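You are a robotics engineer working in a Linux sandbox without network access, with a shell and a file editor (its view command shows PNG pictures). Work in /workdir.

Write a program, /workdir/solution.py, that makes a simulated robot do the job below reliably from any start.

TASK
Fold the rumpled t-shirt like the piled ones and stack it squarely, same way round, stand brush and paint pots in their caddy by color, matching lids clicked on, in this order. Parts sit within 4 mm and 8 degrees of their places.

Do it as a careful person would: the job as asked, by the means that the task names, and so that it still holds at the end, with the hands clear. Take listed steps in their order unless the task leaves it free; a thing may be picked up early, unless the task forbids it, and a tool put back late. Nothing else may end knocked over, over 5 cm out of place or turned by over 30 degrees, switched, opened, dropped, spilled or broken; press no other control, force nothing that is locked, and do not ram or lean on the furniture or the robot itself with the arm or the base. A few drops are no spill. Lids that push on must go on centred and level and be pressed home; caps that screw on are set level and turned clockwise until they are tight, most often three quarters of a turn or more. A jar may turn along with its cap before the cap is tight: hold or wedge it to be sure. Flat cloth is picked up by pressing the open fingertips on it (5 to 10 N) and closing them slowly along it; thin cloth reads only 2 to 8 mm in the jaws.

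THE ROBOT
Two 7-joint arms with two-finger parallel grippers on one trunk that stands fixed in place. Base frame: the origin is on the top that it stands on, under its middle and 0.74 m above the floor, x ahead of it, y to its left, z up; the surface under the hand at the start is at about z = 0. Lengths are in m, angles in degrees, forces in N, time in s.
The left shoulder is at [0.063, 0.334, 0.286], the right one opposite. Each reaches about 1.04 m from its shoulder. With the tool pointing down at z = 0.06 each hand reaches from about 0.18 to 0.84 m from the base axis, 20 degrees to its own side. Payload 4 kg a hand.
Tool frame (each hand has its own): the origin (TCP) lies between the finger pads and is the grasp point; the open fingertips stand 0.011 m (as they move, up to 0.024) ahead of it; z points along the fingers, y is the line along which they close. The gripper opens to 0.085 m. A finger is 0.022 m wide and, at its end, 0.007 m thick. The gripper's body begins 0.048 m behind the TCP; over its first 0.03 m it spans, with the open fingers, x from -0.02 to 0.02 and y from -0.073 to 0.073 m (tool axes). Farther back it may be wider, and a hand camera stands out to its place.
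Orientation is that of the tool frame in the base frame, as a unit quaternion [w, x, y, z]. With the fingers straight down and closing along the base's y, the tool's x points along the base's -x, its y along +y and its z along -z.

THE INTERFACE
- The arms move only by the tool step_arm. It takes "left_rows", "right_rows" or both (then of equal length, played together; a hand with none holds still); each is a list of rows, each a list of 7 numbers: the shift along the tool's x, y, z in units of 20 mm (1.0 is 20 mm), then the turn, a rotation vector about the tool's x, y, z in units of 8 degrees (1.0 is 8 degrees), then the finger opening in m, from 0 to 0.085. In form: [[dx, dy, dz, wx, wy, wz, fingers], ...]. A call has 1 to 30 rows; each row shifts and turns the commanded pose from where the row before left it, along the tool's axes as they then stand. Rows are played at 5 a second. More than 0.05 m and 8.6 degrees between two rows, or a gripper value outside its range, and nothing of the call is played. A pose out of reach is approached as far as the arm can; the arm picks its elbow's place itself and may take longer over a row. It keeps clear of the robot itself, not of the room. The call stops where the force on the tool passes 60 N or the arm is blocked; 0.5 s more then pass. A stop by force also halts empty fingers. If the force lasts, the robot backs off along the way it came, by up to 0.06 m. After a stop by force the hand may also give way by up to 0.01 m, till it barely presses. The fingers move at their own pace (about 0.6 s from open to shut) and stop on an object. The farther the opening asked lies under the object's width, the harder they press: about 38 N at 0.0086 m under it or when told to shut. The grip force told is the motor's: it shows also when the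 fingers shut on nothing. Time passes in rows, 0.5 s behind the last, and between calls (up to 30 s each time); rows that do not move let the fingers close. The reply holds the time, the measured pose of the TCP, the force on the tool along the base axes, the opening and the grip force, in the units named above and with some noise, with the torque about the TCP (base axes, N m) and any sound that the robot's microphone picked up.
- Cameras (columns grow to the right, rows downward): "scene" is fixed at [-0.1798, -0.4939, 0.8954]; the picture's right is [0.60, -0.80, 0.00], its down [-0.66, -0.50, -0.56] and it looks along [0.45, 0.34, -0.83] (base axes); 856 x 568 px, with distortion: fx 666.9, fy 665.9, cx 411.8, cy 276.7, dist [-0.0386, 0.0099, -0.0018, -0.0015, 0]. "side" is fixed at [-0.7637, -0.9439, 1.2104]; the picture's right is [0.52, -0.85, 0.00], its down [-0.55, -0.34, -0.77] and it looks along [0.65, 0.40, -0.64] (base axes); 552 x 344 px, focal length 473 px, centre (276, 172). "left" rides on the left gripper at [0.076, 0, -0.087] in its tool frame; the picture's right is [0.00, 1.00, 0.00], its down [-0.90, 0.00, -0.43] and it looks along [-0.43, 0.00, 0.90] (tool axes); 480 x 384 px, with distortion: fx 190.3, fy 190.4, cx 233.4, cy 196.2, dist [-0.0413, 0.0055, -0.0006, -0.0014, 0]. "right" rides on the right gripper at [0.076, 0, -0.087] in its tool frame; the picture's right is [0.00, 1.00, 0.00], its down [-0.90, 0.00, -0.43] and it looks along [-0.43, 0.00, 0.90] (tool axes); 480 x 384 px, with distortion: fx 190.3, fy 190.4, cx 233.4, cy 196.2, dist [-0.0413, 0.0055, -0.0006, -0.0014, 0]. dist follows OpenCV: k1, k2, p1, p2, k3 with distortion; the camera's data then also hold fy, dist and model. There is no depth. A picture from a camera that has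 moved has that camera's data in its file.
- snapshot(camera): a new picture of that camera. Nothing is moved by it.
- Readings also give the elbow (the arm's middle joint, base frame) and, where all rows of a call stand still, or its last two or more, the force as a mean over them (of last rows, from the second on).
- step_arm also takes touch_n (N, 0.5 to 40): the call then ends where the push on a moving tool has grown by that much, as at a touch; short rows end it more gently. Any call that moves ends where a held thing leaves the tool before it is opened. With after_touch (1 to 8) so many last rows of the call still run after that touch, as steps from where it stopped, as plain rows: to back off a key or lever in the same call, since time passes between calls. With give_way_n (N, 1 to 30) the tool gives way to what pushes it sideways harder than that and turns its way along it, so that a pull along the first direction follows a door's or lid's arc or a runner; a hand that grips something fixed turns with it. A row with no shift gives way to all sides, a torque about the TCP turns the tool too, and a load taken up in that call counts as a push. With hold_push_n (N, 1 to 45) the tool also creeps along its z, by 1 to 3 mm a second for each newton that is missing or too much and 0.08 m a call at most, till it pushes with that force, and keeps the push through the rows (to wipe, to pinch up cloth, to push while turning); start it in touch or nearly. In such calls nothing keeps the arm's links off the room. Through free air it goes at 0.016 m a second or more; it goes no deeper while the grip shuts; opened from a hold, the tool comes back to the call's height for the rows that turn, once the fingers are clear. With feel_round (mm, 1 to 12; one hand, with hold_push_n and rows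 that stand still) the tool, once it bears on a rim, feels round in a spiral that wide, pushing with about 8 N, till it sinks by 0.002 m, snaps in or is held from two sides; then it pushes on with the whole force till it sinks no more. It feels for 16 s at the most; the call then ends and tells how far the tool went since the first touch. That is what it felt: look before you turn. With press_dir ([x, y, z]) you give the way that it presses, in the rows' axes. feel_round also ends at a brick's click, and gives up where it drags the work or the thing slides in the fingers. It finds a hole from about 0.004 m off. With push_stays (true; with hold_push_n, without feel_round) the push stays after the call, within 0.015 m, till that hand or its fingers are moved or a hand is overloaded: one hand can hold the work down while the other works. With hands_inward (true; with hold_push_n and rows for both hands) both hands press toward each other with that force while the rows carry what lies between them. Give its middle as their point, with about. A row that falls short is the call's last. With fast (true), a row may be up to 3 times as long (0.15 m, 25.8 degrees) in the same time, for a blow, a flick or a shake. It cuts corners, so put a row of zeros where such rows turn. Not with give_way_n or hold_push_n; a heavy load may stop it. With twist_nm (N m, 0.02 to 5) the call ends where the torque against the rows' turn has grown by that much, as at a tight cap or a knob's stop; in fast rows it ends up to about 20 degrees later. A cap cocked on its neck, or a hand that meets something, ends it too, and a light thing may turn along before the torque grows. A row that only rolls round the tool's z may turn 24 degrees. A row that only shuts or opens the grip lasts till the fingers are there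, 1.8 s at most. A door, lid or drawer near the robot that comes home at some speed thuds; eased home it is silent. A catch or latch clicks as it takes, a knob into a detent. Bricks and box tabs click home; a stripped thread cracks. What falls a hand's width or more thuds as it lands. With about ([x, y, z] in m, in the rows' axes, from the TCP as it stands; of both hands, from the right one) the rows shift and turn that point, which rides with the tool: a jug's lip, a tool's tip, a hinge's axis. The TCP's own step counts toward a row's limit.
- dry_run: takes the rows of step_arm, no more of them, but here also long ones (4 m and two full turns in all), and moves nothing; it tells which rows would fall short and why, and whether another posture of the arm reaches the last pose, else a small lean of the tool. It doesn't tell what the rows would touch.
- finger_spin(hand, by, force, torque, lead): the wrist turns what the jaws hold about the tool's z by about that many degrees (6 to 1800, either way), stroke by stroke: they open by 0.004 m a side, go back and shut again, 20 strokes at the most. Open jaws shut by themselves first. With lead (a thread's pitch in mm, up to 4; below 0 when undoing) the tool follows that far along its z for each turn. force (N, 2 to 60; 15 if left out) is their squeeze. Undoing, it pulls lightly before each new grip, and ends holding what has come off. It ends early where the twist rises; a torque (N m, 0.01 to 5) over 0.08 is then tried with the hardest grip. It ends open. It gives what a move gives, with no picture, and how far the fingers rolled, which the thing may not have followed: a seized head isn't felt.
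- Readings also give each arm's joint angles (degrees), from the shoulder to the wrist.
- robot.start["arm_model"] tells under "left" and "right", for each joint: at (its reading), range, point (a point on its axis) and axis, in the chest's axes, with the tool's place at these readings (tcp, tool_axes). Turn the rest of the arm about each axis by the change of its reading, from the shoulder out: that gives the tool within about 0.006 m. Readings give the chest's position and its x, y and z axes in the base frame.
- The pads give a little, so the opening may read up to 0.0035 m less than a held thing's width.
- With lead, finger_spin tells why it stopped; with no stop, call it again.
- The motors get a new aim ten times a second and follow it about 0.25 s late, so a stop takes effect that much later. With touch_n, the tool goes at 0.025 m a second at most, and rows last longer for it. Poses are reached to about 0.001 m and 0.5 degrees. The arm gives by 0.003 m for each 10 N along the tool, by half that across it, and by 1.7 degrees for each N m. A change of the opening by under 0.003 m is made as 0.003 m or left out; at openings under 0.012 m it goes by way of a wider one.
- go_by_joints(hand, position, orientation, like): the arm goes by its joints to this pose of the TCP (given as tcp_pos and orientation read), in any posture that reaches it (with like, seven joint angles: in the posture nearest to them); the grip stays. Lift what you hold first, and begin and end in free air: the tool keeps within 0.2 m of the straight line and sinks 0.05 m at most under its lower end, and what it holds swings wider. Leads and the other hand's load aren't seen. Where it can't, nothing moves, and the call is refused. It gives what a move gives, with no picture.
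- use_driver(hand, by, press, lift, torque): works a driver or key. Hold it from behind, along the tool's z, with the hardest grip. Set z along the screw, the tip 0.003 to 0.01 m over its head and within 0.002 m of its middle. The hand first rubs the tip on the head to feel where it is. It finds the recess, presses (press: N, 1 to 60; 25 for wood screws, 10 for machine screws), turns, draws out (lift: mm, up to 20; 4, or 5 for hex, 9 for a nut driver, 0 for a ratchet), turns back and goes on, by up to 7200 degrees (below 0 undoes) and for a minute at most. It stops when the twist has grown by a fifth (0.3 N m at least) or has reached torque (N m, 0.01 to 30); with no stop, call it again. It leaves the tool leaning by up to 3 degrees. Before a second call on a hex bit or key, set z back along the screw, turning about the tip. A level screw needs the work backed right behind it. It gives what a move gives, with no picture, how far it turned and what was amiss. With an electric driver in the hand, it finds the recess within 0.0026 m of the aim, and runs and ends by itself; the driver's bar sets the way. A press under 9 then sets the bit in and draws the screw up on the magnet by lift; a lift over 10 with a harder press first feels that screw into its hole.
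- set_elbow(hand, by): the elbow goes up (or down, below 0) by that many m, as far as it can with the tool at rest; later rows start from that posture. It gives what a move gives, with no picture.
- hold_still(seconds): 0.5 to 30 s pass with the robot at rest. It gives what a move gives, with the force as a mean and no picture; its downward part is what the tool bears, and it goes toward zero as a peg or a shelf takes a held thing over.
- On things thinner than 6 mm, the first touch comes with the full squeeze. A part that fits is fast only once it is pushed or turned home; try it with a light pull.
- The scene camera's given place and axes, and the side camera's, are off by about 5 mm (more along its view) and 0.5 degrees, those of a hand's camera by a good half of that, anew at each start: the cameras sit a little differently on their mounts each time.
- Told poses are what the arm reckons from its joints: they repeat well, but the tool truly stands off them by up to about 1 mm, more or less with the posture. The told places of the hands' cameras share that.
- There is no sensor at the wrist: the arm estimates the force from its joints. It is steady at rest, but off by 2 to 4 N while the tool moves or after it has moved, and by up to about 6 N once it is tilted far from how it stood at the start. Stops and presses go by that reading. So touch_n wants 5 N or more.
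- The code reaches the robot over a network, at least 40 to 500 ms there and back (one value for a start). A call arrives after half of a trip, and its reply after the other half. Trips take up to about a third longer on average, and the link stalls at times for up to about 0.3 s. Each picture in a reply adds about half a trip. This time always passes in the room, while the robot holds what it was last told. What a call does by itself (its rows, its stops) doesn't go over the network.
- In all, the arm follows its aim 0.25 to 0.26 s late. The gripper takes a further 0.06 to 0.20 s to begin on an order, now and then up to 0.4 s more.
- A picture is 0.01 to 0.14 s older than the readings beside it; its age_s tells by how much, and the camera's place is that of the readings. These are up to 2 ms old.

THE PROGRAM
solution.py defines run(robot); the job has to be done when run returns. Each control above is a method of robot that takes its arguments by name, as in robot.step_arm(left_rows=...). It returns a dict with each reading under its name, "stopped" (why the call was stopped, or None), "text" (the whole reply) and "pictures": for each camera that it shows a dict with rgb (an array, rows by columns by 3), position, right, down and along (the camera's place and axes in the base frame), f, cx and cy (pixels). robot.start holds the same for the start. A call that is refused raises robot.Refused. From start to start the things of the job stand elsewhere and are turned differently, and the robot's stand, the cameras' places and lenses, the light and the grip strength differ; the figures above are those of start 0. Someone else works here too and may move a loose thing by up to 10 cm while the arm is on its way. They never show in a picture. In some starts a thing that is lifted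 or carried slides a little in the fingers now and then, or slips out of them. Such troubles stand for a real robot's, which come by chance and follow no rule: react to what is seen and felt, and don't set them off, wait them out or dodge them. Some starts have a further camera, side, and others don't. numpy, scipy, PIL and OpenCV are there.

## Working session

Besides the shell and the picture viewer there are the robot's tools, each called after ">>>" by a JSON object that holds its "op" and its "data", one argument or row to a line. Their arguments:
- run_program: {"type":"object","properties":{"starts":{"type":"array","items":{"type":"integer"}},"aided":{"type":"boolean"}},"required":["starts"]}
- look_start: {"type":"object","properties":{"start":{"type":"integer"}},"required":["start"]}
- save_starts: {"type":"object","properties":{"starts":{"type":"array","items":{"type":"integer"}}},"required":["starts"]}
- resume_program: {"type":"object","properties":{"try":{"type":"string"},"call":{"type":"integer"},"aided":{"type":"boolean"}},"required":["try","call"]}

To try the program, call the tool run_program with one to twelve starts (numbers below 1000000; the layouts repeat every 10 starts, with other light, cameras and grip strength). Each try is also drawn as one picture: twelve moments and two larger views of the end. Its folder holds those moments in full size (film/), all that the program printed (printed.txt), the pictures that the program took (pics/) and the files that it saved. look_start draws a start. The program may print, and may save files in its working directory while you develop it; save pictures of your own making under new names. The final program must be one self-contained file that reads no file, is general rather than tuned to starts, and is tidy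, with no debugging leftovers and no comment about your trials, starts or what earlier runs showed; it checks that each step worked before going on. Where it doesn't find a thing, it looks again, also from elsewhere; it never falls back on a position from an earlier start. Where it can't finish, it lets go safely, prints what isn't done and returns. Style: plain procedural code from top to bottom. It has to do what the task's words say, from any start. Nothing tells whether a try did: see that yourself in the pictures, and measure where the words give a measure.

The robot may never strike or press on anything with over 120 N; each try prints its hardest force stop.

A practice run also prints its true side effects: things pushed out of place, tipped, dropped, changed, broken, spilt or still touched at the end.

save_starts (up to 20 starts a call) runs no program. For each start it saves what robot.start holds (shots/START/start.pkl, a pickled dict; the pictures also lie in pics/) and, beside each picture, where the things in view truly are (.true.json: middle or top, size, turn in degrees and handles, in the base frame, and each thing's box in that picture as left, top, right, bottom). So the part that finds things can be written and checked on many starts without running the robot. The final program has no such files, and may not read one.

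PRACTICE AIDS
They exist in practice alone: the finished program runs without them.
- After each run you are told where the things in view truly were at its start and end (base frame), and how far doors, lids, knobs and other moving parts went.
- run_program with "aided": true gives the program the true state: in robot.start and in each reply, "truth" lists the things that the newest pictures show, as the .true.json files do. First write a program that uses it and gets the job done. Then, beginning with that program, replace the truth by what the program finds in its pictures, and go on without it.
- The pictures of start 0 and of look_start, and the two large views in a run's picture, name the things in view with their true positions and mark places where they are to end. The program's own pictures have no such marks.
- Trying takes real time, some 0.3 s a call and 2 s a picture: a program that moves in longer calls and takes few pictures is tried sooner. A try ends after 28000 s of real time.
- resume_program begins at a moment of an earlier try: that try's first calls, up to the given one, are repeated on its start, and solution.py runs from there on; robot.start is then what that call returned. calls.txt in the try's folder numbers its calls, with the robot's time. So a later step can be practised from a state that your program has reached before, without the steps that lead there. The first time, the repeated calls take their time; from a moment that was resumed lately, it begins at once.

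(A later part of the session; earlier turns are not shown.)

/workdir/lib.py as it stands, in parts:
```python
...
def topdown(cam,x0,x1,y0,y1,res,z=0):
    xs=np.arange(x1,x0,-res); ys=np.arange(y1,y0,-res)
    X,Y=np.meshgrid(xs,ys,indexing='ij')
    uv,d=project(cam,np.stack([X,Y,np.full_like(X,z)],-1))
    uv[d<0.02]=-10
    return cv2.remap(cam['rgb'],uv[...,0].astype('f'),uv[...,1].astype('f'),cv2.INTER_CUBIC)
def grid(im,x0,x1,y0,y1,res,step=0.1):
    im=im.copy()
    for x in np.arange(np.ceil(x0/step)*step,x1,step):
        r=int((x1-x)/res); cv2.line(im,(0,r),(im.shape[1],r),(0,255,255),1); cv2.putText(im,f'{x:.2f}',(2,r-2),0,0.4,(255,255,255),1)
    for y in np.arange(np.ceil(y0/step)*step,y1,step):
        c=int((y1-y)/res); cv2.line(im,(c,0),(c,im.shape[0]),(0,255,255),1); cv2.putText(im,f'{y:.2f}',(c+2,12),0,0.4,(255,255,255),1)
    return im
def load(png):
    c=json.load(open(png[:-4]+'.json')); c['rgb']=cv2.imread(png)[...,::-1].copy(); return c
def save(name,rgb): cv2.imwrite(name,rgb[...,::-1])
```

View /workdir/v/td.png

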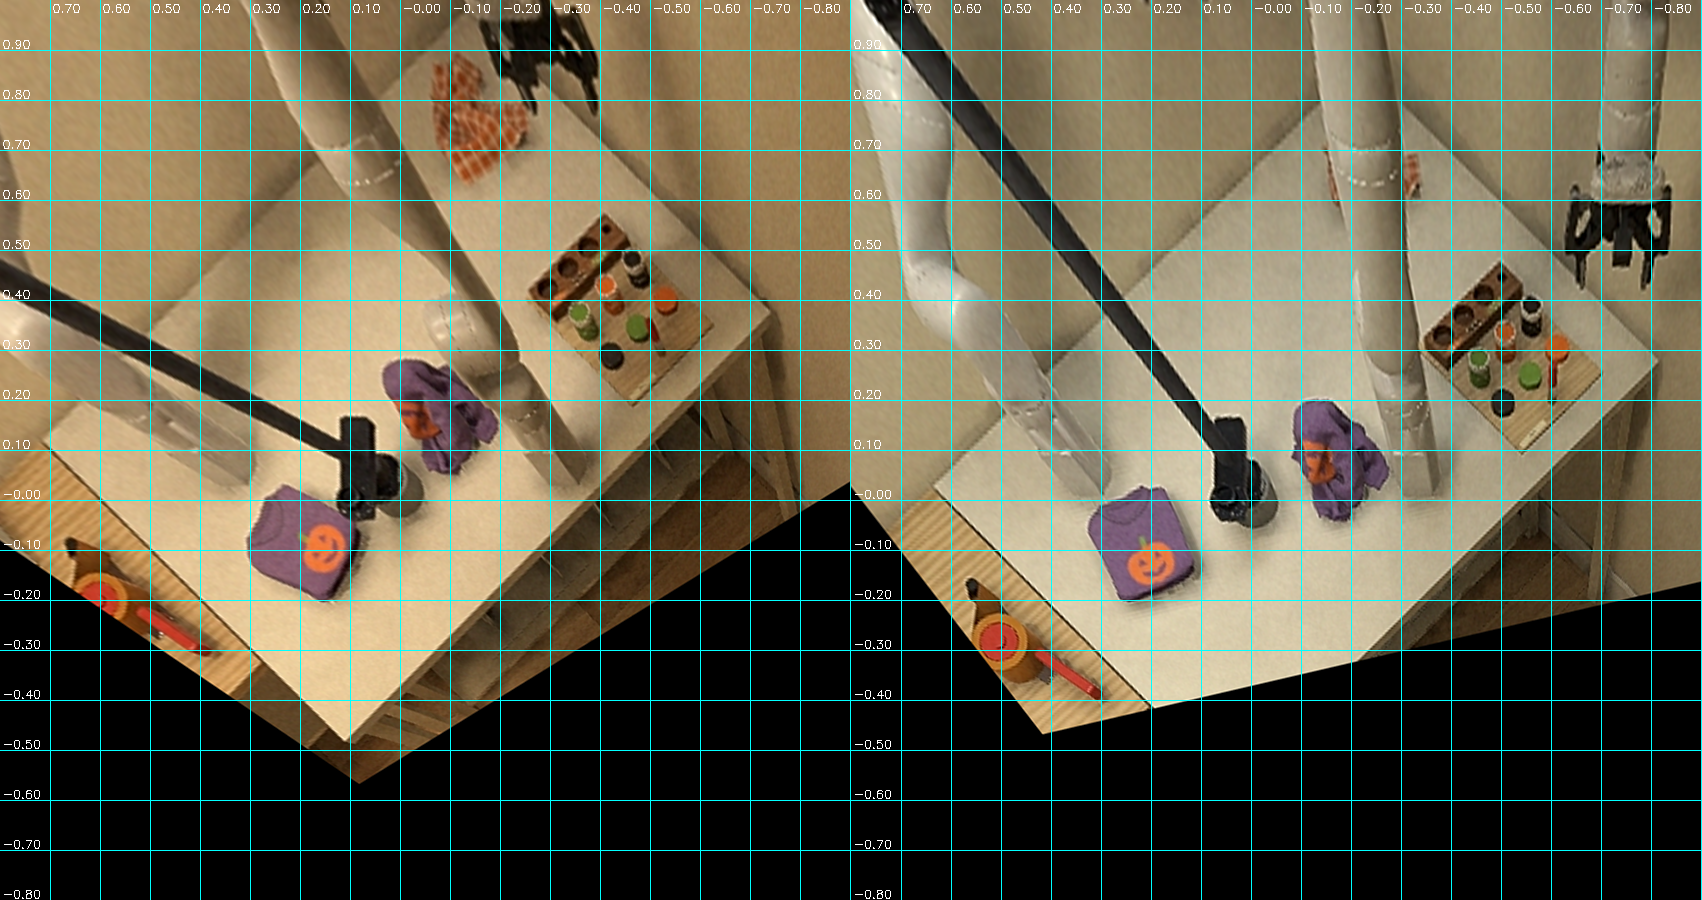

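```bash
cd /workdir; cat > solution.py <<'EOF'
import numpy as np, time, os, sys
from scipy.spatial.transform import Rotation as Rot, Slerp
np.set_printoptions(precision=4, suppress=True)
def quatR(q): return Rot.from_quat([q[1],q[2],q[3],q[0]]).as_matrix()
def Rquat(R):
    q=Rot.from_matrix(R).as_quat(); return [float(q[3]),float(q[0]),float(q[1]),float(q[2])]
def down(yaw=0.):
    return Rot.from_euler('z',yaw,degrees=True).as_matrix()@np.diag([-1.,1,-1])
def rows(p0,R0,p1,R1,g,step=0.04,n=None):
    rv=Rot.from_matrix(R0.T@R1).as_rotvec()
    if n is None: n=int(max(1,np.ceil(np.linalg.norm(p1-p0)/step),np.ceil(np.degrees(np.linalg.norm(rv))/8)))
    out=[]
    for i in range(n):
        R=R0@Rot.from_rotvec(rv*i/n).as_matrix()
        out.append([*(R.T@(p1-p0)/n/0.02),*(np.degrees(rv)/n/8),g])
    return [[float(x) for x in r] for r in out]
def run(robot):
    print(os.getcwd(), os.listdir('.'), sys.version, os.path.exists('/workdir/lib.py'), [a for a in dir(robot) if a[0]!='_'])
    S=robot.start
    print(S.get('truth'))
    def pose(h): return np.array(S[h+'_tcp_pos']),quatR(S[h+'_orientation'])
    def move(h,p,R,g=0.085,**k):
        nonlocal S
        rs=rows(*pose(h),np.array(p,float),R,g)
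        for i in range(0,len(rs),30):
            t=time.time()
            S=robot.step_arm(**{h+'_rows':rs[i:i+30]},**k)
            print('move',h,p,len(rs),'real',time.time()-t, list(S['pictures']))
            print(S['text'])
    def snap(c):
        t=time.time(); r=robot.snapshot(camera=c); print('snap',time.time()-t, r.keys()); return r
    move('left',[0.25,-0.05,0.30],down(0))
    snap('left')
    move('right',[0.40,-0.40,0.2],down(45))
    snap('right')
    for h in ('left','right'):
      for p in ([-0.08,0.19,0.06],[-0.08,0.19,0.25],[-0.16,0.14,0.06],[-0.0,0.24,0.06],[-0.16,0.24,0.06]):
        for yaw in (0,90,180,-90):
            r=robot.dry_run(**{h+'_rows':rows(*pose(h),np.array(p),down(yaw),0.085,n=1)})
            print(h,p,yaw,r['text'])
    print(r.keys())
    r=robot.hold_still(seconds=1)
    print(r['text'])
EOF
```

```text
(no output)
```

>>> {"op": "run_program", "data": {
  "starts": [0],
  "aided": true
}}

```text
start 0: the program ran to its end; ended at 20 s after 45 calls; force stops 0; side effects: none; picture: runs/003_start0/film.png
truly, at the start (base frame, m): purple t-shirt middle [0.14, -0.099, 0.032], its own corners (two of the hem, then the upper outer ends) [[0.094, -0.18, 0.004], [0.162, -0.13, 0.001], [0.242, -0.096, 0.003], [0.052, -0.063, 0.009]], the middle of its top edge [0.165, -0.012, 0.01], 22% lying open; orange paint pot middle [0.364, -0.435, 0.028], turned -45.0 degrees; black paint pot middle [0.415, -0.486, 0.028], turned -45.0 degrees; green paint pot middle [0.313, -0.384, 0.028], turned -45.0 degrees; stencil brush middle [0.272, -0.527, 0.042], turned -45.0 degrees; orange pot lid middle [0.37, -0.537, 0.012], turned -45.0 degrees; black pot lid middle [0.262, -0.429, 0.012], turned -45.0 degrees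; green pot lid middle [0.316, -0.483, 0.012], turned -45.0 degrees; paint caddy middle [0.428, -0.371, 0.018], turned -45.0 degrees; paint board middle [0.357, -0.442, 0.003], turned -45.0 degrees; orange napkin middle [0.737, -0.148, 0.014], its own corners [[0.801, -0.157, 0.001], [0.782, -0.065, 0.004], [0.633, -0.167, 0.001], [0.773, -0.258, 0.001]], 34% lying open
truly, at the end (base frame, m): purple t-shirt middle [0.14, -0.099, 0.032], its own corners (two of the hem, then the upper outer ends) [[0.094, -0.18, 0.004], [0.162, -0.13, 0.001], [0.242, -0.096, 0.003], [0.052, -0.063, 0.009]], the middle of its top edge [0.165, -0.012, 0.01], 22% lying open; orange paint pot middle [0.364, -0.435, 0.028], turned -45.0 degrees; black paint pot middle [0.415, -0.486, 0.028], turned -45.0 degrees; green paint pot middle [0.313, -0.384, 0.028], turned -45.0 degrees; stencil brush middle [0.272, -0.527, 0.042], turned -45.0 degrees; orange pot lid middle [0.37, -0.537, 0.012], turned -45.0 degrees; black pot lid middle [0.262, -0.429, 0.012], turned -45.0 degrees; green pot lid middle [0.316, -0.483, 0.012], turned -45.0 degrees; paint caddy middle [0.428, -0.371, 0.018], turned -45.0 degrees; paint board middle [0.357, -0.442, 0.003], turned -45.0 degrees
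 reaches the last pose from here; it does with the tool turned by [15.0, 0.0, 0.0] degrees about the base axes)
right [-0.0, 0.24, 0.06] 90 right hand would fall short: row 1 (row 1: the arm would meet the other arm; short by 0.483 m and 28.0 degrees; another posture of the arm reaches the last pose)
right [-0.0, 0.24, 0.06] 180 right hand would fall short: row 1 (row 1: the arm would meet the other arm; short by 0.484 m and 85.0 degrees; no clear posture reaches the last pose from here; it does with the tool turned by [15.0, 0.0, 0.0] degrees about the base axes)
right [-0.0, 0.24, 0.06] -90 right hand would fall short: row 1 (row 1: the arm would meet the other arm; short by 0.483 m and 85.0 degrees; no clear posture reaches the last pose from here; it does with the tool turned by [11.0, -11.0, 0.0] degrees about the base axes)
right [-0.16, 0.24, 0.06] 0 right hand would fall short: row 1 (row 1: the arm would meet the other arm; short by 0.527 m and 28.0 degrees; another posture of the arm reaches the last pose)
right [-0.16, 0.24, 0.06] 90 right hand would fall short: row 1 (row 1: the arm would meet the other arm; short by 0.494 m and 26.0 degrees; another posture of the arm reaches the last pose)
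right [-0.16, 0.24, 0.06] 180 right hand would fall short: row 1 (row 1: the arm would meet the other arm; short by 0.497 m and 78.0 degrees; another posture of the arm reaches the last pose)
right [-0.16, 0.24, 0.06] -90 right hand would fall short: row 1 (row 1: the arm would meet the robot's body; short by 0.527 m and 83.0 degrees; another posture of the arm reaches the last pose)
dict_keys(['stopped', 'text', 'right hand would fall short', 'truth', 'pictures'])
time_s: 20.1
left_tcp_pos: [0.2501, -0.0492, 0.2992]
left_orientation: [0.001, 0.001, 1.0, -0.001]
left_wrist_force: [0.7, -0.9, 0.7]
left_mean force: [0.83, -0.75, 0.54]
left_ft_torque: [-0.09, 0.17, 0.13]
left_opening: 0.0851
left_gripper_force: 0.1
left_joint angles: [59.5, 16.7, -5.1, 88.2, 1.6, 75.0, 115.3]
left_elbow: [0.1262, 0.229, 0.689]
right_tcp_pos: [0.3999, -0.3999, 0.2005]
right_orientation: [-0.001, -0.382, 0.924, 0.002]
right_wrist_force: [0.9, -0.1, 2.2]
right_mean force: [0.92, -0.13, 2.2]
right_ft_torque: [0.02, -0.03, 0.1]
right_opening: 0.0851
right_gripper_force: 0.0
right_joint angles: [14.5, 13.8, 32.1, 114.2, -9.0, 54.6, -113.0]
right_elbow: [0.1621, -0.3099, 0.6941]
chest position: [-0.0001, 0.0002, 0.2858]
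chest axes: [[1.0, 0.0, 0.0], [0.0, 1.0, 0.0], [0.0, 0.0, 1.0]]
```

```bash
cd /workdir; ls -R runs/003_start0; cut -c1-260 runs/003_start0/printed.txt | grep -v -e '^right_' -e '^left_[^t]' -e chest; head runs/003_start0/calls.txt | cut -c1-300
```

```text
runs/003_start0:
calls.txt
film
film.png
pics
printed.txt
solution.py

runs/003_start0/film:
00_0s.png
01_0s.png
02_5s.png
03_5s.png
04_5s.png
05_10s.png
06_10s.png
07_15s.png
08_15s.png
09_15s.png
10_20s.png
11_20s.png

runs/003_start0/pics:
000_left.json
000_left.png
000_right.json
000_right.png
000_scene.json
000_scene.png
000_side.json
000_side.png
002_left.json
002_left.png
004_right.json
004_right.png
/workdir/runs/003_start0 ['.link', 'solution.py', 'printed.txt', 'pics'] 3.13.15 (main, Aug  5 2026, 12:25:43) [GCC 15.3.0] True ['Refused', 'start']
[{'name': 'purple t-shirt', 'centre': [0.14, -0.099, 0.032], 'corners': [[0.132, -0.201, 0.005], [0.248, -0.108, 0.011], [0.156, -0.008, 0.009], [0.038, -0.066, 0.008]], 'top_z': 0.115, 'own_corners': [[0.094, -0.18, 0.004], [0.162, -0.13, 0.001], [0.242, -0.0
move left [0.25, -0.05, 0.3] 8 real 3.779381275177002 []
time_s: 2.3
left_tcp_pos: [0.2497, -0.0494, 0.2997]
left joints allow a turn about the tool's z of: [70.0, -330.0]
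snap 1.5929837226867676 dict_keys(['stopped', 'text', 'taken', 'truth', 'pictures'])
move right [0.4, -0.4, 0.2] 6 real 3.106995105743408 []
time_s: 4.8
left_tcp_pos: [0.2501, -0.0493, 0.2993]
right joints allow a turn about the tool's z of: [90.0, -360.0]
snap 1.4547450542449951 dict_keys(['stopped', 'text', 'taken', 'truth', 'pictures'])
left [-0.08, 0.19, 0.06] 0 left hand would fall short: row 1 (row 1: joint 4 at its end (1 is at the shoulder); short by 0.08 m and 0.0 degrees; no clear posture reaches the last pose from here; it does with the tool turned by [15.0, 0.0, 0.0] degrees about th
left [-0.08, 0.19, 0.06] 90 left hand would fall short: row 1 (row 1: joint 4 at its end (1 is at the shoulder); short by 0.082 m and 15.0 degrees; no clear posture reaches the last pose from here; it does with the tool turned by [0.0, -15.0, 0.0] degrees abou
left [-0.08, 0.19, 0.06] 180 left hand would fall short: row 1 (row 1: joint 4 at its end (1 is at the shoulder); short by 0.068 m and 26.0 degrees; no clear posture reaches the last pose from here; it does with the tool turned by [15.0, 0.0, 0.0] degrees abou
left [-0.08, 0.19, 0.06] -90 left hand would fall short: row 1 (row 1: joint 4 at its end (1 is at the shoulder); short by 0.082 m and 15.0 degrees; no clear posture reaches the last pose from here; it does with the tool turned by [15.0, 0.0, 0.0] degrees abou
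left [-0.08, 0.19, 0.25] 0 every row is in reach
left [-0.08, 0.19, 0.25] 90 every row is in reach
left [-0.08, 0.19, 0.25] 180 every row is in reach
left [-0.08, 0.19, 0.25] -90 every row is in reach
left [-0.16, 0.14, 0.06] 0 left hand would fall short: row 1 (row 1: the arm would meet the robot's body; short by 0.241 m and 0.0 degrees; another posture of the arm reaches the last pose)
left [-0.16, 0.14, 0.06] 90 left hand would fall short: row 1 (row 1: the arm would meet the robot's body; short by 0.259 m and 46.0 degrees; another posture of the arm reaches the last pose)
left [-0.16, 0.14, 0.06] 180 every row is in reach
left [-0.16, 0.14, 0.06] -90 left hand would fall short: row 1 (row 1: the arm would meet the robot's body; short by 0.261 m and 46.0 degrees; another posture of the arm reaches the last pose)
left [-0.0, 0.24, 0.06] 0 left hand would fall short: row 1 (row 1: joint 4 at its end (1 is at the shoulder); short by 0.134 m and 0.0 degrees; no clear posture reaches the last pose from here; it does with the tool turned by [30.0, 0.0, 0.0] degrees about th
left [-0.0, 0.24, 0.06] 90 left hand would fall short: row 1 (row 1: joint 4 at its end (1 is at the shoulder); short by 0.14 m and 28.0 degrees; no clear posture reaches the last pose from here; it does with the tool turned by [0.0, -30.0, 0.0] degrees about 
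left [-0.0, 0.24, 0.06] 180 left hand would fall short: row 1 (row 1: joint 4, 7 at its end (1 is at the shoulder); short by 0.131 m and 52.0 degrees; no clear posture reaches the last pose from here; it does with the tool turned by [30.0, 0.0, 0.0] degrees ab
left [-0.0, 0.24, 0.06] -90 left hand would fall short: row 1 (row 1: joint 4 at its end (1 is at the shoulder); short by 0.137 m and 28.0 degrees; no clear posture reaches the last pose from here; it does with the tool turned by [30.0, 0.0, 0.0] degrees about
left [-0.16, 0.24, 0.06] 0 every row is in reach
left [-0.16, 0.24, 0.06] 90 every row is in reach
left [-0.16, 0.24, 0.06] 180 every row is in reach
left [-0.16, 0.24, 0.06] -90 every row is in reach
right [-0.08, 0.19, 0.06] 0 right hand would fall short: row 1 (row 1: the arm would meet the other arm; short by 0.447 m and 26.0 degrees; another posture of the arm reaches the last pose)
right [-0.08, 0.19, 0.06] 90 right hand would fall short: row 1 (row 1: the arm would meet the other arm; short by 0.443 m and 25.0 degrees; another posture of the arm reaches the last pose)
right [-0.08, 0.19, 0.06] 180 right hand would fall short: row 1 (row 1: the arm would meet the other arm; short by 0.443 m and 77.0 degrees; another posture of the arm reaches the last pose)
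right [-0.08, 0.19, 0.06] -90 right hand would fall short: row 1 (row 1: the arm would meet the robot's body; short by 0.447 m and 78.0 degrees; another posture of the arm reaches the last pose)
right [-0.08, 0.19, 0.25] 0 right hand would fall short: row 1 (row 1: the arm would meet the other arm; short by 0.421 m and 25.0 degrees; another posture of the arm reaches the last pose)
right [-0.08, 0.19, 0.25] 90 right hand would fall short: row 1 (row 1: the arm would meet the other arm; short by 0.423 m and 24.0 degrees; another posture of the arm reaches the last pose)
right [-0.08, 0.19, 0.25] 180 right hand would fall short: row 1 (row 1: the arm would meet the other arm; short by 0.423 m and 74.0 degrees; another posture of the arm reaches the last pose)
right [-0.08, 0.19, 0.25] -90 right hand would fall short: row 1 (row 1: the arm would meet the robot's body; short by 0.451 m and 80.0 degrees; another posture of the arm reaches the last pose)
right [-0.16, 0.14, 0.06] 0 right hand would fall short: row 1 (row 1: the arm would meet the robot's body; short by 0.293 m and 17.0 degrees; another posture of the arm reaches the last pose)
right [-0.16, 0.14, 0.06] 90 right hand would fall short: row 1 (row 1: the arm would meet the robot's body; short by 0.283 m and 16.0 degrees; another posture of the arm reaches the last pose)
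right [-0.16, 0.14, 0.06] 180 right hand would fall short: row 1 (row 1: the arm would meet the robot's body; short by 0.275 m and 47.0 degrees; another posture of the arm reaches the last pose)
right [-0.16, 0.14, 0.06] -90 right hand would fall short: row 1 (row 1: the arm would meet the robot's body; short by 0.5 m and 85.0 degrees; another posture of the arm reaches the last pose)
right [-0.0, 0.24, 0.06] 0 right hand would fall short: row 1 (row 1: the arm would meet the other arm; short by 0.483 m and 28.0 degrees; no clear posture reaches the last pose from here; it does with the tool turned by [15.0, 0.0, 0.0] degrees about the base
right [-0.0, 0.24, 0.06] 90 right hand would fall short: row 1 (row 1: the arm would meet the other arm; short by 0.483 m and 28.0 degrees; another posture of the arm reaches the last pose)
right [-0.0, 0.24, 0.06] 180 right hand would fall short: row 1 (row 1: the arm would meet the other arm; short by 0.484 m and 85.0 degrees; no clear posture reaches the last pose from here; it does with the tool turned by [15.0, 0.0, 0.0] degrees about the ba
right [-0.0, 0.24, 0.06] -90 right hand would fall short: row 1 (row 1: the arm would meet the other arm; short by 0.483 m and 85.0 degrees; no clear posture reaches the last pose from here; it does with the tool turned by [11.0, -11.0, 0.0] degrees about the 
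right [-0.16, 0.24, 0.06] 0 right hand would fall short: row 1 (row 1: the arm would meet the other arm; short by 0.527 m and 28.0 degrees; another posture of the arm reaches the last pose)
right [-0.16, 0.24, 0.06] 90 right hand would fall short: row 1 (row 1: the arm would meet the other arm; short by 0.494 m and 26.0 degrees; another posture of the arm reaches the last pose)
right [-0.16, 0.24, 0.06] 180 right hand would fall short: row 1 (row 1: the arm would meet the other arm; short by 0.497 m and 78.0 degrees; another posture of the arm reaches the last pose)
right [-0.16, 0.24, 0.06] -90 right hand would fall short: row 1 (row 1: the arm would meet the robot's body; short by 0.527 m and 83.0 degrees; another posture of the arm reaches the last pose)
dict_keys(['stopped', 'text', 'right hand would fall short', 'truth', 'pictures'])
time_s: 20.1
left_tcp_pos: [0.2501, -0.0492, 0.2992]
1 2.3 s step_arm
2 2.6 s snapshot
3 4.8 s step_arm
4 5.1 s snapshot
5 5.6 s dry_run
6 5.9 s dry_run
7 6.3 s dry_run
8 6.6 s dry_run
9 6.9 s dry_run
10 7.2 s dry_run
```

View /workdir/runs/003_start0/film.png

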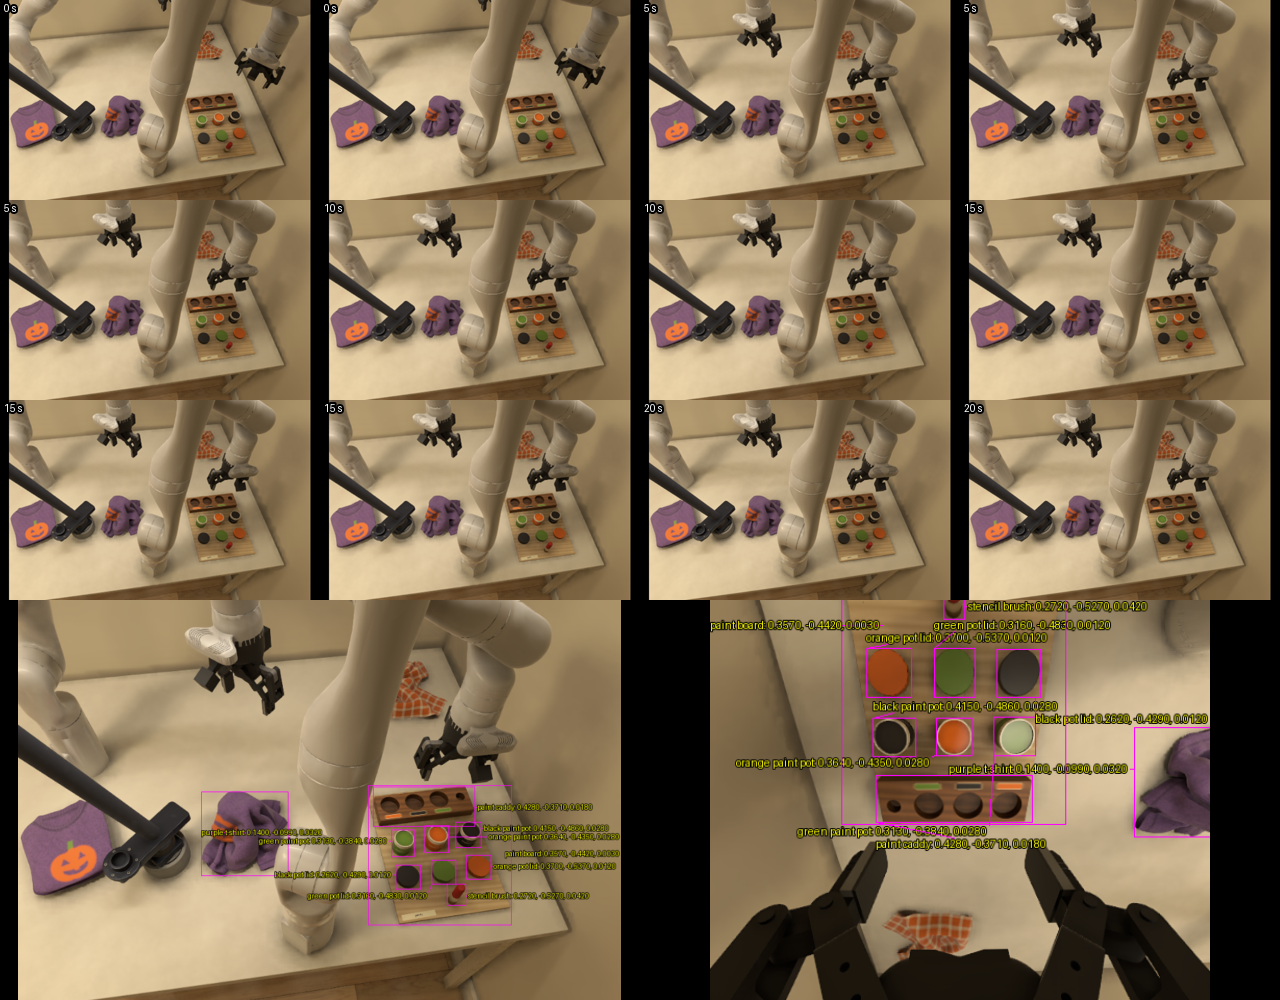

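```bash
cd /workdir; python3 -c "
from lib import *
o=[]
for s in range(20):
    c=load(f'shots/{s}/pics/000_side.png')
    a=(-0.35,0.15,-0.1,0.45,0.0016)
    o.append(grid(topdown(c,*a,z=0.03),*a))
save('v/td.png',np.vstack([np.hstack(o[i:i+5]) for i in range(0,20,5)]))
"
```

```text
(no output)
```

View /workdir/v/td.png

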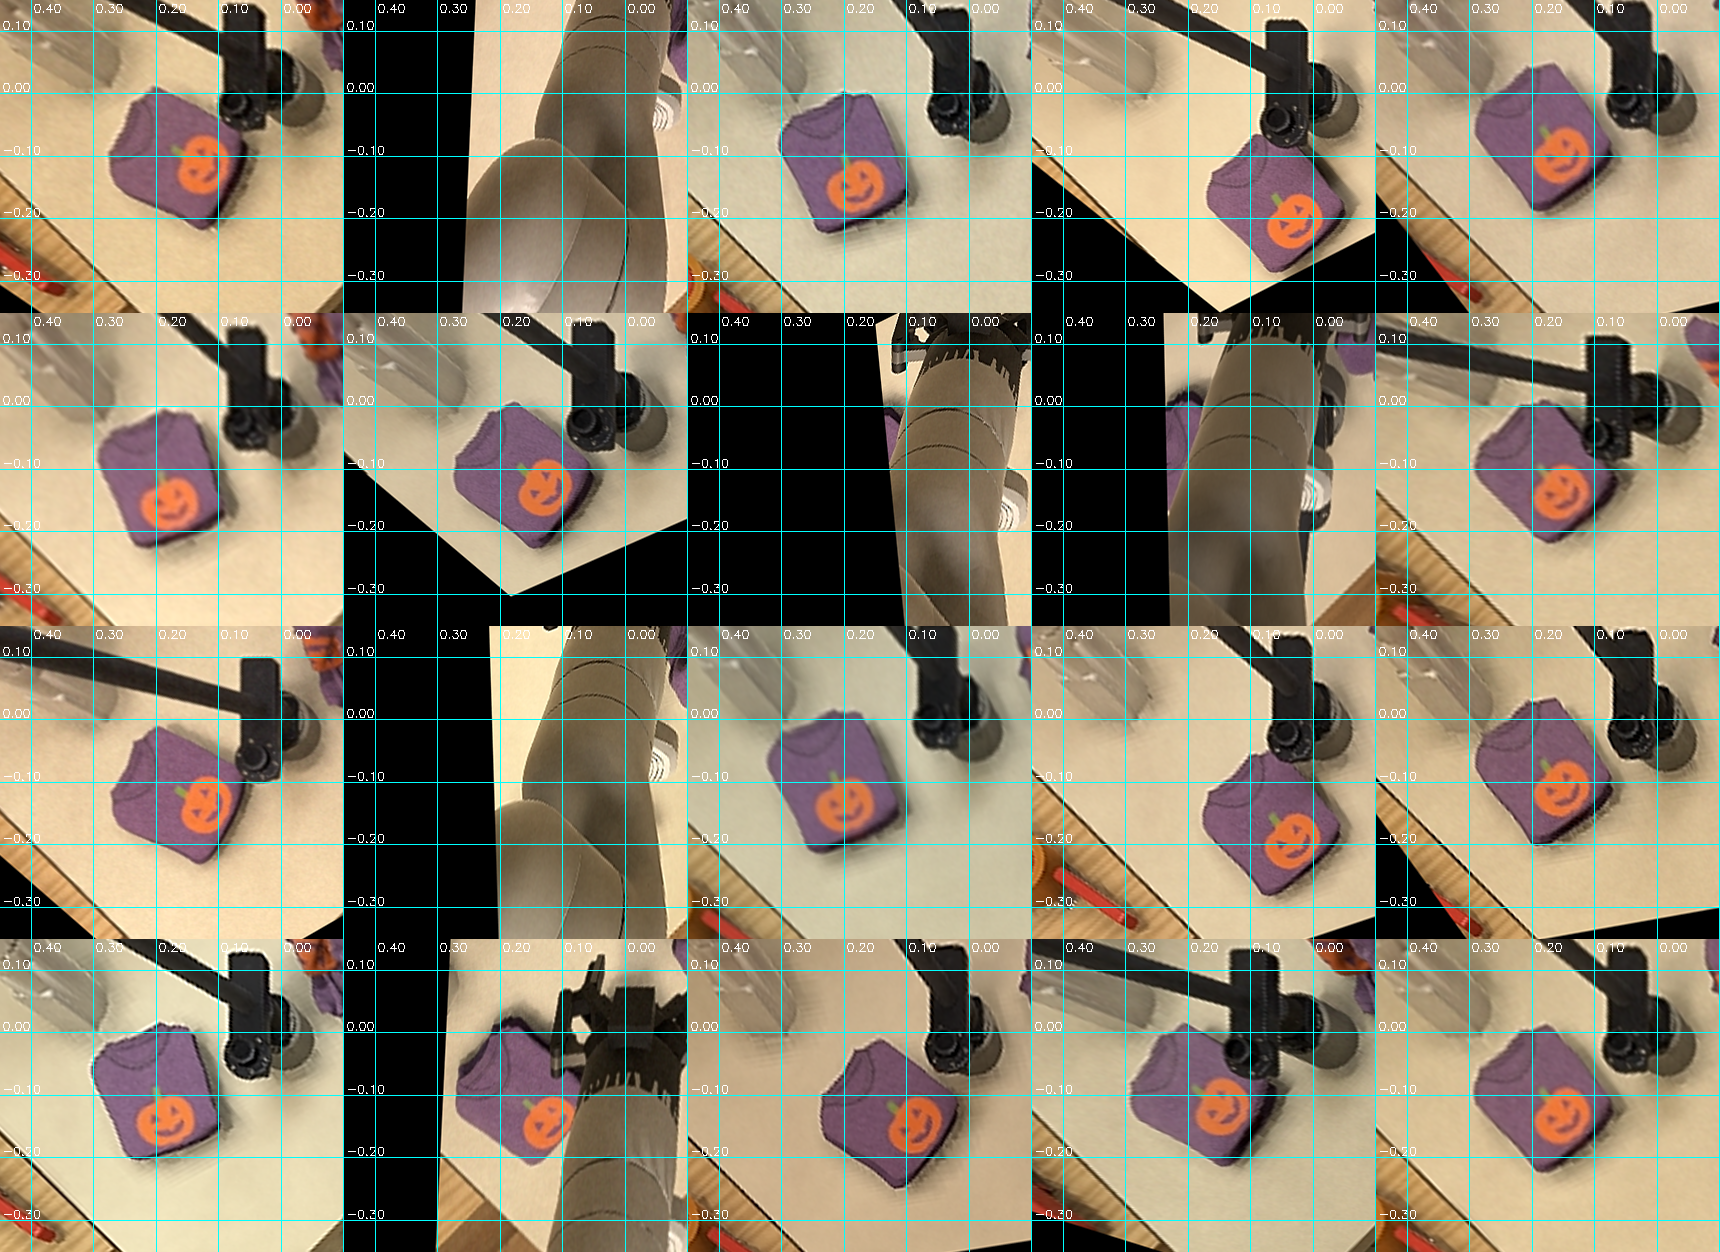

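```bash
cd /workdir; cat > dev.py <<'EOF'
import numpy as np, time, os, sys, cv2
from scipy.spatial.transform import Rotation as Rot
from lib import *
np.set_printoptions(precision=3, suppress=True, linewidth=160)
G={}
def quatR(q): return Rot.from_quat([q[1],q[2],q[3],q[0]]).as_matrix()
def Rquat(R):
    q=Rot.from_matrix(R).as_quat(); return [float(q[3]),float(q[0]),float(q[1]),float(q[2])]
def down(yaw=0., tilt=0., toward=None):
    """tool down, camera on the side opposite to heading yaw; fingers lean toward heading 'toward' by tilt"""
    R=Rot.from_euler('z',yaw,degrees=True).as_matrix()@np.diag([-1.,1,-1])
    t=np.radians(yaw if toward is None else toward)
    return Rot.from_rotvec(np.radians(tilt)*np.array([np.sin(t),-np.cos(t),0])).as_matrix()@R
def init(robot):
    G['r']=robot; G['S']=dict(robot.start); G['g']={h:(0.085 if robot.start[h+'_opening']>0.08 else 0.0 if robot.start[h+'_gripper_force']>10 else robot.start[h+'_opening']) for h in ('left','right')}
    G['truth']=robot.start.get('truth')
def upd(r):
    G['S'].update(r)
    if r.get('truth'): G['truth']=r['truth']
    return r
def pose(h): return np.array(G['S'][h+'_tcp_pos']),quatR(G['S'][h+'_orientation'])
def seg(p0,R0,p1,R1,g0,g1,n):
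    rv=Rot.from_matrix(R0.T@R1).as_rotvec(); out=[]
    for i in range(n):
        R=R0@Rot.from_rotvec(rv*i/n).as_matrix()
        out.append([float(x) for x in [*(R.T@(p1-p0)/n/0.02),*(np.degrees(rv)/n/8),g0+(g1-g0)*(i+1)/n]])
    return out
def need(p0,R0,p1,R1,step,turn=8):
    return int(max(1,np.ceil(np.linalg.norm(p1-p0)/step-1e-6),np.ceil(np.degrees(Rot.from_matrix(R0.T@R1).magnitude())/turn-1e-6)))
def build(ways,step=0.04,turn=8):
    """ways: list of dicts {hand:(p,R,g)} with None for unchanged; optional 'n','step'"""
    hands=[h for h in ('left','right') if any(h in w for w in ways)]
    cur={h:(*pose(h),G['g'][h]) for h in hands}; rows={h:[] for h in hands}
    for w in ways:
        nxt={}
        for h in hands:
            t=list(w.get(h,()))+[None]*3
            nxt[h]=(cur[h][0] if t[0] is None else np.array(t[0],float),cur[h][1] if t[1] is None else t[1],cur[h][2] if t[2] is None else t[2])
        n=max([w.get('n',1)]+[need(*cur[h][:2],*nxt[h][:2],w.get('step',step),turn) for h in hands])
        for h in hands: rows[h]+=seg(*cur[h][:2],*nxt[h][:2],cur[h][2] if w.get('slow') else nxt[h][2],nxt[h][2],n)
        cur=nxt
    return rows,cur
def path(ways,step=0.04,turn=8,verbose=True,**k):
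    rows,cur=build(ways,step,turn)
    n=len(next(iter(rows.values())))
    for i in range(0,n,30):
        t=time.time()
        r=upd(G['r'].step_arm(**{h+'_rows':rs[i:i+30] for h,rs in rows.items()},**k))
        if r['stopped']: print('  STOPPED',r['stopped']); break
    for h in rows:
        G['g'][h]=cur[h][2]
        e=pose(h)[0]-cur[h][0]; a=np.degrees(Rot.from_matrix(pose(h)[1].T@cur[h][1]).magnitude())
        if verbose or np.linalg.norm(e)>0.005 or a>2: print(f"  t={r['time_s']} rt={time.time()-t:.0f} {h} at {pose(h)[0]} err {e*1000} {a:.1f} F {r[h+'_wrist_force']} open {r[h+'_opening']} {r[h+'_gripper_force']} q {r[h+'_joint angles']}")
    extra=[l for l in r['text'].split('\n') if not l.startswith(('left_','right_','chest','time_s')) and 'allow a turn' not in l]
    if extra: print('  TXT',extra)
    return r
def move(h,p=None,R=None,g=None,**k):
    n=k.pop('n',1); slow=k.pop('slow',False)
    return path([{h:(p,R,g),'n':n,'slow':slow}],**k)
def snap(c,name=None):
    r=upd(G['r'].snapshot(camera=c)); p=r['pictures'][c]
    if name: save(name+'.png',p['rgb'])
    return p
def thing(name):
    for t in G['truth'] or []:
        if name in t['name']: return t
def shirt():
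    t=thing('shirt'); print('  SHIRT',{k:v for k,v in t.items() if k not in('name','box','corners')} if t else None); return t
def joints(h,p,R,like=None):
    k={} if like is None else {'like':[float(x) for x in like]}
    r=upd(G['r'].go_by_joints(hand=h,position=[float(x) for x in p],orientation=Rquat(R),**k))
    print('  joints',h,pose(h)[0],r[h+'_joint angles'],r['stopped']); return r
def dry(ways,**k):
    rows,_=build(ways,**k)
    return G['r'].dry_run(**{h+'_rows':rs for h,rs in rows.items()})['text']
def hold(s): return upd(G['r'].hold_still(seconds=s))
def aim(eye,target,up=(0,0,1)):
    """tool pose putting the hand camera at eye looking at target"""
    a=np.array(target,float)-eye; a/=np.linalg.norm(a)
    r=np.cross(a,up); r/=np.linalg.norm(r); d=np.cross(a,r)
    C=np.array([[0,1,0],[-0.9012,0,-0.4335],[-0.4335,0,0.9012]]).T
    R=np.stack([r,d,a],1)@C.T
    return np.array(eye)-R@np.array([0.076,0,-0.087]),R
EOF
cat > solution.py <<'EOF'
import sys; sys.path.insert(0,'/workdir')
from dev import *
def run(robot):
    init(robot)
    t=shirt(); c=np.array(t['centre'])
    move('right',[0.3,-0.45,0.3],down(90))
    move('left',[0.2,-0.09,0.25],down(0))
    snap('left')
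    move('left',[0.2,-0.09,0.25],down(-45))
    move('left',[c[0],c[1],0.2],down(-45))
    snap('left')
    move('left',[c[0],c[1],0.07])
    move('left',g=0.0,n=4)
    move('left',[c[0]+0.03,c[1],0.3])
    move('left',[0.33,-0.05,0.5])
    snap('right'); snap('scene'); shirt(); snap('side')
    hold(2)
    snap('right'); snap('scene'); shirt()
EOF
```

```text
(no output)
```

>>> {"op": "run_program", "data": {
  "starts": [0],
  "aided": true
}}

```text
start 0: the program ran to its end; ended at 28 s after 16 calls; force stops 0; side effects: tee is still touched; picture: runs/004_start0/film.png
truly, at the start (base frame, m): purple t-shirt middle [0.14, -0.099, 0.032], its own corners (two of the hem, then the upper outer ends) [[0.094, -0.18, 0.004], [0.162, -0.13, 0.001], [0.242, -0.096, 0.003], [0.052, -0.063, 0.009]], the middle of its top edge [0.165, -0.012, 0.01], 22% lying open; orange paint pot middle [0.364, -0.435, 0.028], turned -45.0 degrees; black paint pot middle [0.415, -0.486, 0.028], turned -45.0 degrees; green paint pot middle [0.313, -0.384, 0.028], turned -45.0 degrees; stencil brush middle [0.272, -0.527, 0.042], turned -45.0 degrees; orange pot lid middle [0.37, -0.537, 0.012], turned -45.0 degrees; black pot lid middle [0.262, -0.429, 0.012], turned -45.0 degrees; green pot lid middle [0.316, -0.483, 0.012], turned -45.0 degrees; paint caddy middle [0.428, -0.371, 0.018], turned -45.0 degrees; paint board middle [0.357, -0.442, 0.003], turned -45.0 degrees; orange napkin middle [0.737, -0.148, 0.014], its own corners [[0.801, -0.157, 0.001], [0.782, -0.065, 0.004], [0.633, -0.167, 0.001], [0.773, -0.258, 0.001]], 34% lying open
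truly, at the end (base frame, m): purple t-shirt middle [0.323, -0.048, 0.403], its own corners (two of the hem, then the upper outer ends) [[0.357, -0.112, 0.348], [0.353, -0.056, 0.391], [0.307, 0.018, 0.276], [0.298, -0.086, 0.295]], the middle of its top edge [0.276, -0.081, 0.323], 13% lying open; orange paint pot middle [0.364, -0.435, 0.028], turned -45.0 degrees; black paint pot middle [0.415, -0.486, 0.028], turned -45.0 degrees; green paint pot middle [0.313, -0.384, 0.028], turned -45.0 degrees; stencil brush middle [0.272, -0.527, 0.042], turned -45.0 degrees; orange pot lid middle [0.37, -0.537, 0.012], turned -45.0 degrees; black pot lid middle [0.262, -0.429, 0.012], turned -45.0 degrees; green pot lid middle [0.316, -0.483, 0.012], turned -45.0 degrees; paint board middle [0.357, -0.442, 0.003], turned -45.0 degrees; paint caddy middle [0.428, -0.371, 0.018], turned -45.0 degrees
  SHIRT {'centre': [0.14, -0.099, 0.032], 'top_z': 0.115, 'own_corners': [[0.094, -0.18, 0.004], [0.162, -0.13, 0.001], [0.242, -0.096, 0.003], [0.052, -0.063, 0.009]], 'lies_open': 0.22, 'neck': [0.165, -0.012, 0.01]}
  t=3.1 rt=3 right at [ 0.299 -0.45   0.3  ] err [-0.5 -0.4  0. ] 0.3 F [1.7, 0.6, 2.0] open 0.0851 0.0 q [12.5, -6.6, 35.3, 113.0, 4.2, 72.3, -68.5]
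  t=5.9 rt=2 left at [ 0.2   -0.089  0.25 ] err [-0.3  0.6  0.1] 0.3 F [0.4, -1.2, 2.0] open 0.0851 0.0 q [68.6, 21.1, -4.1, 91.3, 1.8, 67.5, 107.0]
  t=8.4 rt=2 left at [ 0.2  -0.09  0.25] err [ 0.3 -0.5 -0.2] 0.3 F [0.6, 0.2, 1.0] open 0.0851 0.0 q [60.6, 22.2, -15.4, 90.5, 6.1, 68.1, 148.1]
  t=9.6 rt=1 left at [ 0.139 -0.1    0.199] err [-0.6 -0.5 -0.6] 0.1 F [0.1, -0.2, 1.3] open 0.0851 0.1 q [69.5, 24.4, -14.0, 97.2, 6.7, 59.2, 139.2]
  t=11.7 rt=4 left at [ 0.14  -0.099  0.07 ] err [-0.1  0.3  0. ] 0.2 F [-0.4, 0.0, 2.5] open 0.0851 0.0 q [71.4, 36.3, -11.4, 106.5, 10.7, 38.3, 135.9]
  t=18.1 rt=46 left at [ 0.139 -0.099  0.071] err [-0.5 -0.4  0.7] 0.4 F [-0.3, -0.5, 1.7] open 0.0067 8.5 q [71.6, 36.2, -11.3, 106.5, 10.7, 38.4, 135.4]
  t=20.2 rt=23 left at [ 0.171 -0.098  0.299] err [ 0.6  0.8 -0.5] 0.2 F [-0.2, 0.6, 0.5] open 0.0064 8.0 q [63.8, 20.0, -16.4, 84.3, 5.6, 76.5, 143.8]
  t=22.5 rt=20 left at [ 0.331 -0.051  0.501] err [ 1.  -1.4  1.3] 0.7 F [-0.5, 0.9, 0.6] open 0.0064 8.4 q [51.2, 26.7, -8.1, 35.4, 4.0, 117.4, 168.0]
  SHIRT {'centre': [0.322, -0.05, 0.403], 'top_z': 0.522, 'own_corners': [[0.355, -0.114, 0.348], [0.353, -0.058, 0.39], [0.303, 0.014, 0.275], [0.295, -0.09, 0.296]], 'lies_open': 0.13, 'neck': [0.273, -0.084, 0.324]}
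  SHIRT {'centre': [0.323, -0.048, 0.403], 'top_z': 0.522, 'own_corners': [[0.357, -0.112, 0.348], [0.353, -0.056, 0.391], [0.309, 0.019, 0.276], [0.299, -0.085, 0.294]], 'lies_open': 0.13, 'neck': [0.276, -0.08, 0.323]}
```

```bash
cd /workdir; cat > mont.py <<'EOF'
import sys,glob,cv2,numpy as np
# usage: mont.py out cols height files...
out,cols,H=sys.argv[1],int(sys.argv[2]),int(sys.argv[3])
ims=[]
for f in sys.argv[4:]:
    im=cv2.imread(f); im=cv2.resize(im,(int(im.shape[1]*H/im.shape[0]),H),interpolation=cv2.INTER_AREA if H<im.shape[0] else cv2.INTER_CUBIC)
    cv2.putText(im,f.split('/')[-1][:-4],(3,14),0,0.5,(0,255,255),1); ims.append(im)
rows=[np.hstack(ims[i:i+cols]) for i in range(0,len(ims),cols)]
W=max(r.shape[1] for r in rows)
cv2.imwrite(out,np.vstack([np.pad(r,((0,0),(0,W-r.shape[1]),(0,0))) for r in rows]))
EOF
ls runs/004_start0/pics/*.png; python3 mont.py v/m.png 3 440 $(ls runs/004_start0/pics/*.png | grep -v 000_)
```

```text
runs/004_start0/pics/000_left.png
runs/004_start0/pics/000_right.png
runs/004_start0/pics/000_scene.png
runs/004_start0/pics/000_side.png
runs/004_start0/pics/004_left.png
runs/004_start0/pics/007_left.png
runs/004_start0/pics/014_right.png
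runs/004_start0/pics/015_scene.png
runs/004_start0/pics/016_side.png
runs/004_start0/pics/018_right.png
runs/004_start0/pics/019_scene.png
```

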